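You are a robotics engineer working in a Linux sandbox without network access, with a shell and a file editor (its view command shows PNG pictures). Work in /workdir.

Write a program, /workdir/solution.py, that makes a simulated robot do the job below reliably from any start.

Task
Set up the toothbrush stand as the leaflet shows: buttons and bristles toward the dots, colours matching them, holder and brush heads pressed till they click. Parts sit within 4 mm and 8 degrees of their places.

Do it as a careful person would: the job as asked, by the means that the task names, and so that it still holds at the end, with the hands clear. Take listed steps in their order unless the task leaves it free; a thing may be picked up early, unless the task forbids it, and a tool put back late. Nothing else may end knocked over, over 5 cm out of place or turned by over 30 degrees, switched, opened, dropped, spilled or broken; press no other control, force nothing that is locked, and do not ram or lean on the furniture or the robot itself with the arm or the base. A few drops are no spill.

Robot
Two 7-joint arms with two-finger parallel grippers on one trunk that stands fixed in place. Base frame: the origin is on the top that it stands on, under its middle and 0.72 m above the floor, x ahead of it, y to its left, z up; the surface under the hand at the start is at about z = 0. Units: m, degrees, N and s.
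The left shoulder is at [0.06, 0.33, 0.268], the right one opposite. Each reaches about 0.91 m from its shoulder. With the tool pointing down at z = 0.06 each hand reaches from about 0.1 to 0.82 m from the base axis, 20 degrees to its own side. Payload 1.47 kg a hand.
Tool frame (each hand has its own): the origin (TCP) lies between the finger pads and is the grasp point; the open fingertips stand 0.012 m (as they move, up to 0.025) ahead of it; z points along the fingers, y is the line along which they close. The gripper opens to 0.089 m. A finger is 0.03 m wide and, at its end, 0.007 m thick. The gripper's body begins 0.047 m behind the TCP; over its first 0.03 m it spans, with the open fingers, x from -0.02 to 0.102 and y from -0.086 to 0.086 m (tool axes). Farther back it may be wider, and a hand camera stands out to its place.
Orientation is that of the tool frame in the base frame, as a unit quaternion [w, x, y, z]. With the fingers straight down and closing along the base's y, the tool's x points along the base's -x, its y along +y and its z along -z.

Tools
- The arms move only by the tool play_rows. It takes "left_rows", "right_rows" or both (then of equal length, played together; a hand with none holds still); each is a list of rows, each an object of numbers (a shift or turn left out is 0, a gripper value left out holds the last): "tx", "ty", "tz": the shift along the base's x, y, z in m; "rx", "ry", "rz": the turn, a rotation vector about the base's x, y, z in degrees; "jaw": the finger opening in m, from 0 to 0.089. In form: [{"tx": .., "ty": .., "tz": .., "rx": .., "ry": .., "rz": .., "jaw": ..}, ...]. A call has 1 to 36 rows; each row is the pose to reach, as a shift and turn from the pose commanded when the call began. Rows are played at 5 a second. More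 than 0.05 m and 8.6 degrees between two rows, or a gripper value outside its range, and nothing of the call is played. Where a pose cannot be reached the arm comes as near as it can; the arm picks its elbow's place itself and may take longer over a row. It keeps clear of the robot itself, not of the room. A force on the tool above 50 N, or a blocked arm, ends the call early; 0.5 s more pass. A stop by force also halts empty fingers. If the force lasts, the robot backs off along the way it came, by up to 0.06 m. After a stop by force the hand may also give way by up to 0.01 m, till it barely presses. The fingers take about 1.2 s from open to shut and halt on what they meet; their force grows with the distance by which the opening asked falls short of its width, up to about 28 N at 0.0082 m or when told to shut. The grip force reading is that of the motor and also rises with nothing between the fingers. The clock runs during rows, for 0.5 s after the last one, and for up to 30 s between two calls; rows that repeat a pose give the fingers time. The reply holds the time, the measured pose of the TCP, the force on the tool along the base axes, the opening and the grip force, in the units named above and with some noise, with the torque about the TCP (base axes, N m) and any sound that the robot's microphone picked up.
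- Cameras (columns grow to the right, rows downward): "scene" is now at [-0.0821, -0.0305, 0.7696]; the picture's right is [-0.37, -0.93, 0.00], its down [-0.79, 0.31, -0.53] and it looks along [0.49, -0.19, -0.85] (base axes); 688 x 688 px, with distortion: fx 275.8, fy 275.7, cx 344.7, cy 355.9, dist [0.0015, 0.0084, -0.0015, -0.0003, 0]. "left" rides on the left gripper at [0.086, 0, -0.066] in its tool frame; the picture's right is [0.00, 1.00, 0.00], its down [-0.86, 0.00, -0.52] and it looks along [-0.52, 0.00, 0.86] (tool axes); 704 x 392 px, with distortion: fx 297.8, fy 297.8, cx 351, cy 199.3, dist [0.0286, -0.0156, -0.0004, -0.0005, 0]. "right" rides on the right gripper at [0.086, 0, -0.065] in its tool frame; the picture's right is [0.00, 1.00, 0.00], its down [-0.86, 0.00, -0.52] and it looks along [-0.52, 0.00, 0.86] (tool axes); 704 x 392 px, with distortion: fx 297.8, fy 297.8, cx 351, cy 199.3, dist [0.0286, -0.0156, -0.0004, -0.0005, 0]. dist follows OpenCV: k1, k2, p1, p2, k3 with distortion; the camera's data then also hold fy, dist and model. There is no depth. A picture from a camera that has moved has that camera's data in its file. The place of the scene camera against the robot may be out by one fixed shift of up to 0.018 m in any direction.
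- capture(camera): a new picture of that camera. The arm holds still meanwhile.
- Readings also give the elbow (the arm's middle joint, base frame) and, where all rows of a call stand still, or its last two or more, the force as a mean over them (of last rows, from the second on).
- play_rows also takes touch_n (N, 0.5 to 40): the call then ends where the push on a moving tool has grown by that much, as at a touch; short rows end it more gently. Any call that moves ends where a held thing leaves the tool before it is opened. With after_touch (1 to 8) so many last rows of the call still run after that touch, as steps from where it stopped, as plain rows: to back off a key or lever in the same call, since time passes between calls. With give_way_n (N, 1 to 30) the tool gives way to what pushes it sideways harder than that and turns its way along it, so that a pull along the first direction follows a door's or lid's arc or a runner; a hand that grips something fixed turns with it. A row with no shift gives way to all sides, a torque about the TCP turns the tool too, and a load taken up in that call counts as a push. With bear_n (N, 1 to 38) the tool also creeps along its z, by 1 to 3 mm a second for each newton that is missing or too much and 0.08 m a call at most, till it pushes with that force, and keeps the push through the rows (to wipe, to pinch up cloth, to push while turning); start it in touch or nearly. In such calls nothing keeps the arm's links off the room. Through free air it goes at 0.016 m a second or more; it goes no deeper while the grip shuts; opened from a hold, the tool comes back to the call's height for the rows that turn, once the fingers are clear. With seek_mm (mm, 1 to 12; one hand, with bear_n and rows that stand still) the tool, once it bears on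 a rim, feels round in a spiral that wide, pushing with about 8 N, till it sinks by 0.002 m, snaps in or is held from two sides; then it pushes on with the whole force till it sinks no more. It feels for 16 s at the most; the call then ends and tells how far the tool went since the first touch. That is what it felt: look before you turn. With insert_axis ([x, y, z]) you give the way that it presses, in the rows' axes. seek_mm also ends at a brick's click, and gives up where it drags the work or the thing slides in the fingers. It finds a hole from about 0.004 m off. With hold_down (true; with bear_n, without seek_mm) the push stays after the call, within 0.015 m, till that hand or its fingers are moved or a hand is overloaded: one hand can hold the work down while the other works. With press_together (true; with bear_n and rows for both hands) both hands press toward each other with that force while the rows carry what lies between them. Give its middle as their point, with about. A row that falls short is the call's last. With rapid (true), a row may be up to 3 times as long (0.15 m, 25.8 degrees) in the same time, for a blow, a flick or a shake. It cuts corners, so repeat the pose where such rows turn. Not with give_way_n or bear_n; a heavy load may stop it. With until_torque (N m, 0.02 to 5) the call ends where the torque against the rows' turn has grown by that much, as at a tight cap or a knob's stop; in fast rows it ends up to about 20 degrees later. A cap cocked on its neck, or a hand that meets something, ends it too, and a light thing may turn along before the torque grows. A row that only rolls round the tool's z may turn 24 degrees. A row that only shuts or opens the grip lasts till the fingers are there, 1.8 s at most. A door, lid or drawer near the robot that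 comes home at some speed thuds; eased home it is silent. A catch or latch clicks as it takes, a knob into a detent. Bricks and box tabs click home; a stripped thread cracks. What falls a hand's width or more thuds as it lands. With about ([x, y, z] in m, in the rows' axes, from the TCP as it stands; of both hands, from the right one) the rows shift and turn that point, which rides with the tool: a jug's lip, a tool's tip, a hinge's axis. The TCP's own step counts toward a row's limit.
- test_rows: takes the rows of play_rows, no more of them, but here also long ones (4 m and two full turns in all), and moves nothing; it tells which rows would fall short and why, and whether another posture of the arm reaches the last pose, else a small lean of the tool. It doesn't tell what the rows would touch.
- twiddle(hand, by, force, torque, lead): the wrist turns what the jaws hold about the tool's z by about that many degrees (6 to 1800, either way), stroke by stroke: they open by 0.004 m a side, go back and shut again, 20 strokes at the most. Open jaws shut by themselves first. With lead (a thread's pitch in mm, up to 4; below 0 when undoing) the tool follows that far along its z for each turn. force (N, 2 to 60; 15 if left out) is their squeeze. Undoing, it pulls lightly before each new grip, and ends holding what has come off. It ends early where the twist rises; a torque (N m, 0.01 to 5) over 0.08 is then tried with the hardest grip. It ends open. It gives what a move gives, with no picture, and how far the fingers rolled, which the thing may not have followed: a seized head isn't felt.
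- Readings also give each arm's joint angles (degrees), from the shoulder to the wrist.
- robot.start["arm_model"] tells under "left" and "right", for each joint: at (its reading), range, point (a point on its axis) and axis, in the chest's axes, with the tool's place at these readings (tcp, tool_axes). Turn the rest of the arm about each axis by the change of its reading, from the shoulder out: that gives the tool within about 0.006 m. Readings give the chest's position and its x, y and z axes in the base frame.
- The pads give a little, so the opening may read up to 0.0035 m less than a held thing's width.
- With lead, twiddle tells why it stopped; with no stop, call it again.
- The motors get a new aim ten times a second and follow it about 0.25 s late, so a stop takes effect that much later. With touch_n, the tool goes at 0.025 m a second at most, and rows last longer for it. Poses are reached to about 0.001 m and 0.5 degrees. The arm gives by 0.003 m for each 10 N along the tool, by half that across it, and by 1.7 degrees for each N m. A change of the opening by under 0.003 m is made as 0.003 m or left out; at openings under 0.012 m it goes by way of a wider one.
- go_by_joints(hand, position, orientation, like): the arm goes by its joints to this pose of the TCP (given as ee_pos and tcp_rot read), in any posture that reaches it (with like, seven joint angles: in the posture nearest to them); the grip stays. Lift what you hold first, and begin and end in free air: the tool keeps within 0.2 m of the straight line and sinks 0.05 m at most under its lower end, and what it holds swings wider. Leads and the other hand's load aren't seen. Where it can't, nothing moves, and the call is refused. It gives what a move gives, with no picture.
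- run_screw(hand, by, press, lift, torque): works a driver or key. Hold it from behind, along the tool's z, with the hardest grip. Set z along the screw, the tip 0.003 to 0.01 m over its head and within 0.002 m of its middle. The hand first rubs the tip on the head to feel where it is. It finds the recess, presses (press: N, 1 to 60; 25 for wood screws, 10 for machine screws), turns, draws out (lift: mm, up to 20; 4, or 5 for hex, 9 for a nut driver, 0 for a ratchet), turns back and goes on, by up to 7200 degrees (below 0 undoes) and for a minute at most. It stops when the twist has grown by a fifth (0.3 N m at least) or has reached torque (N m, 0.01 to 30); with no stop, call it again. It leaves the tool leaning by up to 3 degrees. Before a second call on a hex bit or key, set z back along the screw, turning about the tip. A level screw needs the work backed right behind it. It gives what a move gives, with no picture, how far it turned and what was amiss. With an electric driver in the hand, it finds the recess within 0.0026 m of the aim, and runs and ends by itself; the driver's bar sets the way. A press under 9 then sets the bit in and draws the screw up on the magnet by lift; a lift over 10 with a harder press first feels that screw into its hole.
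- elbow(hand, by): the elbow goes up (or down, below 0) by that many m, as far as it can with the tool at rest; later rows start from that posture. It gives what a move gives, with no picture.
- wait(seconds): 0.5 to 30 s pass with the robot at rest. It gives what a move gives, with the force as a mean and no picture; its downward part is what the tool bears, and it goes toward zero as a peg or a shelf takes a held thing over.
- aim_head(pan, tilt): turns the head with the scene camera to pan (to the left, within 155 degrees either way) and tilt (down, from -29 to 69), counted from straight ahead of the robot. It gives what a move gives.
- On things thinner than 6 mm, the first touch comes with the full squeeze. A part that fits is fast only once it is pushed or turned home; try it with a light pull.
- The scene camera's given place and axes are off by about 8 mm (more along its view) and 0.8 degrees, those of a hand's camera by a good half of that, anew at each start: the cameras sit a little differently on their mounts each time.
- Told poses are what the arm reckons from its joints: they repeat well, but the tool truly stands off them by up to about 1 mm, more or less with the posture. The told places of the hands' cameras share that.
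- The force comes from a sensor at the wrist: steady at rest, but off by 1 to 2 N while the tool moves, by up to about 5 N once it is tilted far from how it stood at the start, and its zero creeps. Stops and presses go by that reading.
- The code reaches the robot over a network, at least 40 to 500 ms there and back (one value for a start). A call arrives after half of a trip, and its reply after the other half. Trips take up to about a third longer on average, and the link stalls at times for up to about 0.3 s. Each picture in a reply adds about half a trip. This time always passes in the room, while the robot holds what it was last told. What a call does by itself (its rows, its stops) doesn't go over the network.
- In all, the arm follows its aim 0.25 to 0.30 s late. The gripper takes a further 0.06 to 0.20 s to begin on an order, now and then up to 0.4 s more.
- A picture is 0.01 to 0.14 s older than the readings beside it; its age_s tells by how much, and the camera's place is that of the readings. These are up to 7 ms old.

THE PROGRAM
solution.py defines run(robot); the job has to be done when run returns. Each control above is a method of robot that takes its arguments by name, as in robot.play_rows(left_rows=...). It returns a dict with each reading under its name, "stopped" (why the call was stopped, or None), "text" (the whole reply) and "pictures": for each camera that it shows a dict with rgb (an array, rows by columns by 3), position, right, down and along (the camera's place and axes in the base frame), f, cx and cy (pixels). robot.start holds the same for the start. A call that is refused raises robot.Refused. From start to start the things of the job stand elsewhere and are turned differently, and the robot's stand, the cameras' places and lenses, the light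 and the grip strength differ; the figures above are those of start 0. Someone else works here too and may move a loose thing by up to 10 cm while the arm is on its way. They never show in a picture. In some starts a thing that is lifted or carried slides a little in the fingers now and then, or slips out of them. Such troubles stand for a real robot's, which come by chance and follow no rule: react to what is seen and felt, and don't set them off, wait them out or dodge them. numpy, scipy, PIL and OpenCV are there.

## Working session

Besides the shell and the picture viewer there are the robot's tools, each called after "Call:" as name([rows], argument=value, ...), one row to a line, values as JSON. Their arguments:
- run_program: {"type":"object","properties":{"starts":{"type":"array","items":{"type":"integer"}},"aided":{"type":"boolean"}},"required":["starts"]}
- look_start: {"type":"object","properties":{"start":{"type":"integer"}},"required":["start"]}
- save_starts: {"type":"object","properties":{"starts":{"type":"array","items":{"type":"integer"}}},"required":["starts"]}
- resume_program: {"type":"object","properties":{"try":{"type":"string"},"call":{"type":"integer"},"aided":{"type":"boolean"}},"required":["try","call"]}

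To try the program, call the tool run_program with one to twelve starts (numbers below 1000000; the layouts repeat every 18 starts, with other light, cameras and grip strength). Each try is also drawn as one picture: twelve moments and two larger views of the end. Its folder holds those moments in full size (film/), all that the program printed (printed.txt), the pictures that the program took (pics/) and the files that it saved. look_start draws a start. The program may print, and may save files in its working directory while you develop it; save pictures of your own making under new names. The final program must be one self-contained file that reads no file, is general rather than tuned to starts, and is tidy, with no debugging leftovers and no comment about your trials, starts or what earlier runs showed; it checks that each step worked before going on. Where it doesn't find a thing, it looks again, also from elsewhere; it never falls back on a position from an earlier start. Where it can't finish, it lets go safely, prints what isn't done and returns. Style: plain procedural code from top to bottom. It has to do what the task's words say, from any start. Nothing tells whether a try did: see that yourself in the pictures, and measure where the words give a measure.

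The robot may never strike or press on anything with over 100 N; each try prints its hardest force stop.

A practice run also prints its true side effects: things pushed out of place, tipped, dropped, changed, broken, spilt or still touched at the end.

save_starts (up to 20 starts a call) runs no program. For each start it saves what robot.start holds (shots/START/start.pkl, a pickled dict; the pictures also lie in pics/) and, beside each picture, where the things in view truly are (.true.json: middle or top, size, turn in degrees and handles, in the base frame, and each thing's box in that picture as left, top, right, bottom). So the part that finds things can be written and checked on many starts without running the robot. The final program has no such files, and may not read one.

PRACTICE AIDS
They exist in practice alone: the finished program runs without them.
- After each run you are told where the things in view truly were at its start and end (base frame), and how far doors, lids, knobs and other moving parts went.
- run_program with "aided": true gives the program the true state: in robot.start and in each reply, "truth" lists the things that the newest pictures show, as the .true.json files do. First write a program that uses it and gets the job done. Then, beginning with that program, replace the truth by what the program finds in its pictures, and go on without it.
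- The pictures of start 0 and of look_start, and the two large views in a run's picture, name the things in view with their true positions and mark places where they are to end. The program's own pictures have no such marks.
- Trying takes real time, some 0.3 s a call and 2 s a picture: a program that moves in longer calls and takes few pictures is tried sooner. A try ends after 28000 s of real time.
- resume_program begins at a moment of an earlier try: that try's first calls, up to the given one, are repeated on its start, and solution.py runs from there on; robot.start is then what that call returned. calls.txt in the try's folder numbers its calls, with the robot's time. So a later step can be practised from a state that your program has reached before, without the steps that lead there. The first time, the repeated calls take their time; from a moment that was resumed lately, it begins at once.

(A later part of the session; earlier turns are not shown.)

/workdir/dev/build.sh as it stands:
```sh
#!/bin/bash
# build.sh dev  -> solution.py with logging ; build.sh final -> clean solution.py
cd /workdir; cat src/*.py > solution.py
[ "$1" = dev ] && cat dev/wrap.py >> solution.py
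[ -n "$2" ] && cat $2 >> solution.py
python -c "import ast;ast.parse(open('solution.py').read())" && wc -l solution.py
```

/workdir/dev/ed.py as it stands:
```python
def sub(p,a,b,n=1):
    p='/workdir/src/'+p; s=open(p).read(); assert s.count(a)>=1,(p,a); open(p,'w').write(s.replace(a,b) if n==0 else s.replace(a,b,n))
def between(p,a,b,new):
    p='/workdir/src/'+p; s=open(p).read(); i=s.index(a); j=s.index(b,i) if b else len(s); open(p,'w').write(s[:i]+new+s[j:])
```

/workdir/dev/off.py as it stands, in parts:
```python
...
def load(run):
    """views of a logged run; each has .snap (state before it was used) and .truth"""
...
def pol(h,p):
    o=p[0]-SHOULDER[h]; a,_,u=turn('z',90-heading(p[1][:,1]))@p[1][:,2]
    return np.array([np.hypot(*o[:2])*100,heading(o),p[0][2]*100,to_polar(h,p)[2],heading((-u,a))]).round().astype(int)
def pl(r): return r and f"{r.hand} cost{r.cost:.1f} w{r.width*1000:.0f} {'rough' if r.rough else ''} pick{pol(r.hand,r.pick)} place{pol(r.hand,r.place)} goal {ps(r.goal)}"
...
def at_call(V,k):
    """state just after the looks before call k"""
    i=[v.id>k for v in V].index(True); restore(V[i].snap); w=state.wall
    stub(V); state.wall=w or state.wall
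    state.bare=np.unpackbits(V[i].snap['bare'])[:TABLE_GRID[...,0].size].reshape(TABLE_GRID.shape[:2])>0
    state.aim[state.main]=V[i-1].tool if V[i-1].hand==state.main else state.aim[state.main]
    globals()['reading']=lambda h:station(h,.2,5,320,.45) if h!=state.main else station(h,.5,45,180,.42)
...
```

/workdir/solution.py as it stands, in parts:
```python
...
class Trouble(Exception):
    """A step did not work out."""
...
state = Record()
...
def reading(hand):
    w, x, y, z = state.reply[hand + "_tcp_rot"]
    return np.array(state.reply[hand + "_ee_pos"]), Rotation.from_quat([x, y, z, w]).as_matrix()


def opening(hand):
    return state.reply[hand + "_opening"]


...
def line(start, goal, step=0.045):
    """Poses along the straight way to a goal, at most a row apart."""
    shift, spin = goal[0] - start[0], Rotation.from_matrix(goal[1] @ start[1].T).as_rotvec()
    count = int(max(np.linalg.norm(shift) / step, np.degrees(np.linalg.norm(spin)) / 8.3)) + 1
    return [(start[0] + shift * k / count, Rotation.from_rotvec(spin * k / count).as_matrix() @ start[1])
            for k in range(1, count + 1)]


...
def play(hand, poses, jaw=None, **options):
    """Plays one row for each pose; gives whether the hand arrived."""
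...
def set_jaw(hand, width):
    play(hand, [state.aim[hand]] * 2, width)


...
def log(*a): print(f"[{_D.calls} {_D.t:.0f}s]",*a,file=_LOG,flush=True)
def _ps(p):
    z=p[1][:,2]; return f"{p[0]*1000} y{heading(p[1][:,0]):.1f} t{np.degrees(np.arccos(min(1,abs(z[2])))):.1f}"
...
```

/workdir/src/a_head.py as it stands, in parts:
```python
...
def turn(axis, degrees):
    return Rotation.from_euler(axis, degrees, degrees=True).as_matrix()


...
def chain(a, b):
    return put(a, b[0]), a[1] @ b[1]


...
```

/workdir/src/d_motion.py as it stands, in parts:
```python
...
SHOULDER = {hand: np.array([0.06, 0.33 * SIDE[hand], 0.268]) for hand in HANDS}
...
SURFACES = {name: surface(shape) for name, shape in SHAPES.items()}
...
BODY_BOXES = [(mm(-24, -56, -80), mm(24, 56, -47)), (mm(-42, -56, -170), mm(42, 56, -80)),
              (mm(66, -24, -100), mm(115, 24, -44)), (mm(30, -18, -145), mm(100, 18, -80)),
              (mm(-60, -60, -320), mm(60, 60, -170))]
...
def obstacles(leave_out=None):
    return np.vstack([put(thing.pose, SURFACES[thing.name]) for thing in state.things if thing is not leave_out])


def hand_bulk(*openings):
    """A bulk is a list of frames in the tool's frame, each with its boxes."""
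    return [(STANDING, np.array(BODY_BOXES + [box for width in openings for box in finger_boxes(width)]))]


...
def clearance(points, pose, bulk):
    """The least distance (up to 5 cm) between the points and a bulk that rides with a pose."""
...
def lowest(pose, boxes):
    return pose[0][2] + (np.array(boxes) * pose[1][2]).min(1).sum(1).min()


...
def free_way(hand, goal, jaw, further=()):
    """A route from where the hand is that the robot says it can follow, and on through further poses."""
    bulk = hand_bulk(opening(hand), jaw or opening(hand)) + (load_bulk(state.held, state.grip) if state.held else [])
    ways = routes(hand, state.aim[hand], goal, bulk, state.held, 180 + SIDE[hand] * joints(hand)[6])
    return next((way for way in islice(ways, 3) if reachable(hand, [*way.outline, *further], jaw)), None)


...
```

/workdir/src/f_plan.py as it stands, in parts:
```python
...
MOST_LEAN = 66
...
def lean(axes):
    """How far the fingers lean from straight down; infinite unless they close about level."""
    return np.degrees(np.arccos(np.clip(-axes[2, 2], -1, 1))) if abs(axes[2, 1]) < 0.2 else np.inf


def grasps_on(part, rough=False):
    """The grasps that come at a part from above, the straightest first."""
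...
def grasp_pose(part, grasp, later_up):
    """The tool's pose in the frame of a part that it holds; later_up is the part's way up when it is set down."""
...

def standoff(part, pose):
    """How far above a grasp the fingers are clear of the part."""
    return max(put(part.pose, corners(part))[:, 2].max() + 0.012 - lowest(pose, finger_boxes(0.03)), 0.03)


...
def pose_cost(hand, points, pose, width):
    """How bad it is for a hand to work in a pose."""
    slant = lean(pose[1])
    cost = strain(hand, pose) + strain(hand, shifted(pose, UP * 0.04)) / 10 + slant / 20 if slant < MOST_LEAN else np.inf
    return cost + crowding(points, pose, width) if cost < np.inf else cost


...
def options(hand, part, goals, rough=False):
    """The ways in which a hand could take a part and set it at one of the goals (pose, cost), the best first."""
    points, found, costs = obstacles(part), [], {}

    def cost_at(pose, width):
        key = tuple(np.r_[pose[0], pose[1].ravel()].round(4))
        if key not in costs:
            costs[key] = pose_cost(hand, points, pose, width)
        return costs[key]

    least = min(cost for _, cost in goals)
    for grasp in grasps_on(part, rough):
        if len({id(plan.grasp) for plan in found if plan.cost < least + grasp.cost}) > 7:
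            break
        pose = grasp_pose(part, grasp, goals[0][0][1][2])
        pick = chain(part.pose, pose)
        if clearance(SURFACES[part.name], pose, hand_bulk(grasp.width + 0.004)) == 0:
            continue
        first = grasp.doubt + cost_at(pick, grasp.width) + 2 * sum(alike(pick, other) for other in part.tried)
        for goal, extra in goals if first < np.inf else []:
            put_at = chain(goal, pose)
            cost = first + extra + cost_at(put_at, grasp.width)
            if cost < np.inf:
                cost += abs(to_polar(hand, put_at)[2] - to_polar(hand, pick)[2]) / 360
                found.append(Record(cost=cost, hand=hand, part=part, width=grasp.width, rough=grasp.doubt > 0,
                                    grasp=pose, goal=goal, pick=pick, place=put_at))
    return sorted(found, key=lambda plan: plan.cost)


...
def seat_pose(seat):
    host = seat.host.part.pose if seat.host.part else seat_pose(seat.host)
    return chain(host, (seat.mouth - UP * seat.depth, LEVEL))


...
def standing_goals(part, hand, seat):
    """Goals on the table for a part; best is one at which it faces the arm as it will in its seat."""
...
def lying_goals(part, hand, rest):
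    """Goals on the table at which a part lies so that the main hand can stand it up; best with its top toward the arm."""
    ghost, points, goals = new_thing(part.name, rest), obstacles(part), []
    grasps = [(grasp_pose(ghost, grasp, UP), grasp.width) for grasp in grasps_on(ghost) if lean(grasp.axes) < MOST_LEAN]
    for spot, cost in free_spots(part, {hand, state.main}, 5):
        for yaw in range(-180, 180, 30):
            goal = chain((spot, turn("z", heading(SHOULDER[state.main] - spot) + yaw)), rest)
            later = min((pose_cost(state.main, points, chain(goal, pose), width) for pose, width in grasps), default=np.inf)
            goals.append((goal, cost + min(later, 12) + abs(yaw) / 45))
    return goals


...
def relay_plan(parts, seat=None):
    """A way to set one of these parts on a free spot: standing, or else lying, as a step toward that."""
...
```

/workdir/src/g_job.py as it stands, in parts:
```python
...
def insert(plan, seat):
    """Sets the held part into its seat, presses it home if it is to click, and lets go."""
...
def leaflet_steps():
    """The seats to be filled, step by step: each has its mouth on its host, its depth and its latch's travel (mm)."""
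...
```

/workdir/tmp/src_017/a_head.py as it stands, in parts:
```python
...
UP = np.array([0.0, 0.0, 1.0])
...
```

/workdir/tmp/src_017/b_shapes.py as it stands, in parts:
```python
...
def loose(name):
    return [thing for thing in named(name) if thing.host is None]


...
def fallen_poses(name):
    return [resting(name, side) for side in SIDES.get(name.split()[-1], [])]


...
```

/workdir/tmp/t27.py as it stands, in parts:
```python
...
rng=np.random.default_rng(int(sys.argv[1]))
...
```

```bash
cd /workdir; cat > tmp/e1.py <<'EOF'
exec(open('dev/ed.py').read())
sub('f_plan.py','''    grasps = [(grasp_pose(ghost, grasp, UP), grasp.width) for grasp in grasps_on(ghost) if lean(grasp.axes) < MOST_LEAN]
''','''    grasps = [(grasp_pose(ghost, grasp, UP), grasp.width) for grasp in grasps_on(ghost, True) if lean(grasp.axes) < MOST_LEAN]
    grasps = [(pose, width) for pose, width in grasps if fits_round(ghost, pose, width) and lowest(pose, BODY_BOXES) > 0.006]
''')
sub('f_plan.py','''        if clearance(SURFACES[part.name], pose, hand_bulk(grasp.width + 0.004)) == 0:
''','''        if not fits_round(part, pose, grasp.width):
''')
sub('f_plan.py','''def standoff(part, pose):''','''def fits_round(part, pose, width):
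    return clearance(SURFACES[part.name], pose, hand_bulk(width + 0.004)) > 0


def standoff(part, pose):''')
EOF
python tmp/e1.py; (timeout 550 python tmp/t27.py 1 017_start0 017_start3 > tmp/o1.txt 2>&1 &) ; timeout 550 python tmp/t27.py 2 017_start5 017_start10 > tmp/o2.txt 2>&1; sleep 5; cat tmp/o1.txt tmp/o2.txt | cut -c1-200
```

```text
start0 BAD tumbler [ 478. -353.] up-1 r handle 1 [37  8 130  0]>[50 -27 180  0]S 29s
start0 OK  handle [ 498. -343.] up0 r 5 [43  0 92 -30]>[44 -44 154 60]S 5s
start0 OK  handle [ 386. -425.] up0 r 8 [32 -17 198 -30]>[45 -23 269 60]S 3s
start0 OK  purple ring [ 355. -116.] up0 r 5 [36 36 132  6]>[46 -25 151  6]L | r 5 [46 -25 320 30]>[50 -30 262 -60]S 8s
start0 OK  head [ 170. -143.] up-0 r 5 [22 61 237  4]>[43 -36 208  4]L | r 5 [42 -37 236 -62]>[52 -35 219 30]S 9s
start0 OK  blue cover [285. 133.] up0 r 6 [51 66 79 -60]>[48 -26 150 30]S 3s
start0 OK  red cover [ 422. -190.] up-1 r purple cover 1 [45 17 104  0]>[46 -25 180  0]S | r 10 [39 23 245 24]>[45 -44 341 -66]L | r 5 [41 -41 317 30]>[38 -49 254 -60]S 26s
start0 OK  yellow cover [119. -54.] up-1 r 11 [29 77 163 30]>[34 -43 35 -60]L | r 5 [32 -49 85 30]>[38 -44 83 -60]S 14s
start3 OK  tube [  79. -153.] up-0 l 8 [48 -88 60  0]>[32 -41 193  0]L | r 8 [51 61 294 -60]>[53 62 189 36]S 7s
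start3 OK  tumbler [ 312. -135.] up-1 r yellow ring 0 [35 25 164  0]>[48 49 150  0]S | r handle 2 [23 47 180 12]>[48 65 96 12]S | l 13 [53 -61 91 30]>[63 -44 80 -64]L | r 6 [48 25 229 -50]>[56 18 224 
start
start3 OK  handle [251.  35.] up0 r 5 [39 64 127 -42]>[50 65 204 48]S 5s
start3 OK  head [ 389. -491.] up-0 r 9 [37 -27 300 -28]>[53 19 336 -28]L | r 5 [52 20 131 -62]>[54 22 148 30]S 9s
start3 BAD head [ 391. -473.] up-0 r 3 [36 -24 100  4]>[53 20 180  4]L | r 2 [53 20 180  4]>[53 23 180  4]L | r 2 [53 23 180  4]>[51 26 180  4]L | r 2 [51 26 180  4]>[49 26 180  4]L | r 2 [49 26 180  
start5 OK  timer [ 434. -209.] up0 r 6 [41 16 134 -6]>[42 -39 59 -6]L | r 5 [42 -40 273 -54]>[51 -34 201 36]S 12s
start5 OK  handle [ 540. -365.] up0 r 3 [48 -6 253  6]>[45 -33 180  6]L | r 5 [45 -33 180 -30]>[51 -41 71 60]S 18s
start5 OK  handle [ 440. -488.] up0 r 6 [43 -22 199 30]>[42 -35 315 -60]S 2s
start5 OK  blue ring [327.   4.] up0 r 12 [43 53 35 -54]>[50 -33 132 -54]L | r 5 [51 -34 321 30]>[45 -38 256 -60]S 6s
start5 OK  purple ring [ 253. -310.] up0 r 10 [20 7 67 6]>[41 -33 151  6]L | r 5 [41 -33 318 30]>[45 -38 262 -60]S 5s
start5 BAD red cover [  85. -181.] up-1  21s
start5 OK  purple cover [270.  34.] up-1 r 10 [43 60 177 30]>[42 -30 39 -60]L | r 5 [40 -35 275 -60]>[47 -36 196 30]S 14s
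start10 OK  tube [187.  59.] up-0 l 6 [30 -65 314  0]>[51 40 180  0]L | l 6 [50 40 180 -60]>[53 39 158 36]S 4s
start10 OK  handle [230.  -9.] up0 l 6 [39 -65 157 30]>[39 36 95 -60]S 2s
start10 OK  handle [375. 103.] up0 l 4 [40 -34 60  6]>[38 34 180  6]L | l 5 [38 34 180 -30]>[47 43 218 60]S 8s
start10 OK  red ring [373. 451.] up0 l 4 [33 21 228  6]>[35 31 152  6]L | l 6 [34 32 109 -66]>[34 42 124 24]S 7s
start10 OK  yellow ring [572. 269.] up0 l 6 [51 -7 316 -6]>[35 31 303 -6]L | l 5 [34 33 77 -66]>[36 36 105 24]S 5s
start10 OK  purple ring [547. 360.] up0 l head 2 [48  8 117  0]>[39 32 270  0]S | l 7 [49  3 90 -18]>[51 40 145 -18]L | l 5 [50 41 128 -66]>[50 44 136 24]S 9s
start10 OK  blue cover [520. 227.] up0 l 7 [47 -12 325 -18]>[35 31 309 -18]L | l 5 [34 34 79 -60]>[40 37 210 30]S 9s
start10 OK  yellow cover [367. 423.] up0 l 6 [33 18 209 30]>[43 44 230 -60]S 3s
start10 BAD purple cover [210. 254.] up-1  16s
```

```bash
cd /workdir; cat > tmp/t29.py <<'EOF'
import sys,time; sys.path.insert(0,'dev')
from off import *
V=load('017_start3'); at_call(V,V[15].id-1); S=sum(leaflet_steps(),[])
for seat in S[:12]:
    part=loose(seat.name)[0]; part.pose=seat_pose(seat); seat.part=part; part.host=seat.host.part
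seat=S[12]; part=loose('head')[0]
for rest in fallen_poses('head'):
    c=SHOULDER['right']*[1,1,0]+turn('z',23)@[.51,0,0]
    part.pose=chain((c,turn('z',203)),rest)
    print('rest',rest[1][2].round(2))
    goals=standing_goals(part,'right',seat); print([ (g[0][0][:2].round(2),round(g[1],1)) for g in goals[::12]])
    points=obstacles(part)
    for g in grasps_on(part,True):
        if lean(g.axes)<MOST_LEAN:
            pose=grasp_pose(part,g,UP); pick=chain(part.pose,pose)
            pc=[pose_cost('right',points,chain(q,pose),g.width) for q,_ in goals]
            print(' ',round(g.cost,1),round(g.doubt,1),pol('right',pick),'fits',fits_round(part,pose,g.width),'low',round(lowest(pose,BODY_BOXES)*1000),'pick',round(pose_cost('right',points,pick,g.width),1),'place',np.round(min(pc),1))
    print(pl(relay_plan([part],seat)))
EOF
python tmp/t29.py | cut -c1-200
```

```text
rest [-1.    0.   -0.03]
[(array([ 0.51, -0.12]), np.float64(0.1)), (array([0.38, 0.03]), np.float64(0.5)), (array([0.31, 0.1 ]), np.float64(0.7)), (array([0.22, 0.08]), np.float64(0.8))]
  3.2 0 [ 52  23   3 180 -32] fits True low -51 pick 1.6 place inf
  3.2 0 [52 23  3  0 32] fits True low 30 pick inf place 3.0
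  4.4 0 [ 51  23   3 180 -44] fits True low -24 pick 2.2 place inf
  4.4 0 [51 23  3  0 44] fits True low 45 pick inf place 2.4
  5.4 1.0 [ 51  23   3 180 -44] fits True low -24 pick 2.2 place inf
  5.4 1.0 [51 23  3  0 44] fits True low 45 pick inf place 2.4
  5.6 0 [ 51  23   3 180 -56] fits True low 4 pick inf place inf
  5.6 0 [51 23  3  0 56] fits True low 60 pick inf place 1.8
  6.2 0 [ 50  23   3 180 -62] fits True low 19 pick inf place 1.5
  6.2 0 [50 23  3  0 62] fits True low 67 pick inf place 1.5
  6.6 1.0 [ 51  23   3 180 -56] fits True low 4 pick inf place inf
  6.6 1.0 [51 23  3  0 56] fits True low 60 pick inf place 1.8
  7.2 1.0 [ 50  23   3 180 -62] fits True low 19 pick inf place 1.5
  7.2 1.0 [50 23  3  0 62] fits True low 67 pick inf place 1.5
right cost3.5 w11  pick[ 52  23   3 180   4] place[ 50  25   3 209   4] goal [530.9 -93.1   7.7] y55.0 t88.0
rest [ 1.    0.   -0.03]
[(array([ 0.51, -0.12]), np.float64(0.1)), (array([0.38, 0.03]), np.float64(0.5)), (array([0.31, 0.1 ]), np.float64(0.7)), (array([0.22, 0.08]), np.float64(0.8))]
  3.2 0 [ 52  23   3 360  32] fits True low 30 pick inf place 3.0
  3.2 0 [ 52  23   3 180 -32] fits True low -51 pick 1.6 place inf
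  4.4 0 [ 51  23   3 360  44] fits True low 45 pick inf place 2.4
  4.4 0 [ 51  23   3 180 -44] fits True low -24 pick 2.2 place inf
  5.4 1.0 [ 51  23   3 360  44] fits True low 45 pick inf place 2.4
  5.4 1.0 [ 51  23   3 180 -44] fits True low -24 pick 2.2 place inf
  5.6 0 [ 51  23   3 360  56] fits True low 60 pick inf place 1.8
  5.6 0 [ 51  23   3 180 -56] fits True low 4 pick inf place inf
  6.2 0 [ 50  23   3 360  62] fits True low 67 pick inf place 1.5
  6.2 0 [ 50  23   3 180 -62] fits True low 19 pick inf place 1.5
  6.6 1.0 [ 51  23   3 360  56] fits True low 60 pick inf place 1.8
  6.6 1.0 [ 51  23   3 180 -56] fits True low 4 pick inf place inf
  7.2 1.0 [ 50  23   3 360  62] fits True low 67 pick inf place 1.5
  7.2 1.0 [ 50  23   3 180 -62] fits True low 19 pick inf place 1.5
right cost3.5 w11  pick[ 52  23   3 180   4] place[ 50  25   3 151   4] goal [ 544.  -121.3    7.7] y175.0 t88.0
rest [ 0.   -1.   -0.05]
[(array([ 0.51, -0.12]), np.float64(0.1)), (array([0.38, 0.03]), np.float64(0.5)), (array([0.31, 0.1 ]), np.float64(0.7)), (array([0.22, 0.08]), np.float64(0.8))]
  3.3 0 [ 52  23   3 180 -33] fits True low -51 pick 1.7 place inf
  3.3 0 [52 23  3  0 33] fits True low 30 pick inf place 3.0
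  4.5 0 [ 51  23   3 180 -45] fits True low -24 pick 2.2 place inf
  4.5 0 [51 23  3  0 45] fits True low 45 pick inf place 2.4
  5.5 1.0 [ 51  23   3 180 -45] fits True low -24 pick 2.2 place inf
  5.5 1.0 [51 23  3  0 45] fits True low 45 pick inf place 2.4
  5.7 0 [ 51  23   3 180 -57] fits True low 4 pick inf place inf
  5.7 0 [51 23  3  0 57] fits True low 60 pick inf place 1.8
  6.3 0 [ 50  23   3 180 -63] fits True low 19 pick inf place 1.5
  6.3 0 [50 23  3  0 63] fits True low 67 pick inf place 1.5
  6.7 1.0 [ 51  23   3 180 -57] fits True low 4 pick inf place inf
  6.7 1.0 [51 23  3  0 57] fits True low 60 pick inf place 1.8
  7.3 1.0 [ 50  23   3 180 -63] fits True low 19 pick inf place 1.5
  7.3 1.0 [50 23  3  0 63] fits True low 67 pick inf place 1.5
right cost3.9 w11  pick[ 52  23   3 180   3] place[ 49  49   3 180   3] goal [397.4  55.6   7.4] y138.8 t87.0
```

```bash
cd /workdir; pkill -f t27.py; cat > dev/drop.py <<'EOF'

# ======== development: lets chosen parts fall on purpose, to practise the recovery ========
_DROPS=3; _CAP=3300
_begin=begin
def begin(robot):
    _begin(robot); _D.rng=np.random.default_rng(int(abs(sum(robot.start['pictures']['scene']['position']))*1e7)); _D.drop=False
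    _D.which=set(_D.rng.choice(20,_DROPS,replace=False).tolist()); _D.seats=[]; log('WILLDROP',sorted(_D.which))
_insert=insert
def insert(plan,seat):
    _D.drop=False
    if id(seat) not in _D.seats: _D.drop=len(_D.seats) in _D.which; _D.seats.append(id(seat))
    return _insert(plan,seat)
_travel=travel
def travel(hand,goal,jaw=None):
    if _D.t>_CAP: raise RuntimeError('time cap')
    if _D.drop and state.held:
        _D.drop=False; way=free_way(hand,goal,jaw)
        if way:
            keys=[state.aim[hand]]+way.up[1:]+way.arc; poses=[p for a,b in zip(keys,keys[1:]) for p in line(a,b,0.04)]
            k=int(len(poses)*_D.rng.random()**1.5*0.9)
            if k: play(hand,poses[:k])
            log('FORCED DROP',state.held.name,k,len(poses),_ps(chain(reading(hand),state.grip)))
            set_jaw(hand,opening(hand)+0.01); set_jaw(hand,state.squeeze)
            raise Trouble('forced drop')
    return _travel(hand,goal,jaw)
EOF
dev/build.sh dev dev/drop.py; mkdir -p tmp/src_018; cp src/*.py tmp/src_018/; python - <<'EOF'
import pickle,glob
f=glob.glob('/workdir/shots/*/start.pkl')[:3]
for x in f:
    s=pickle.load(open(x,'rb')); print(s['pictures']['scene']['position'])
EOF
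python -m pyflakes solution.py 2>/dev/null | head
```

```text
1779 solution.py
[-0.0931 -0.0287  0.7602]
[-0.0848 -0.0248  0.7655]
[-0.0847 -0.0329  0.768 ]
```

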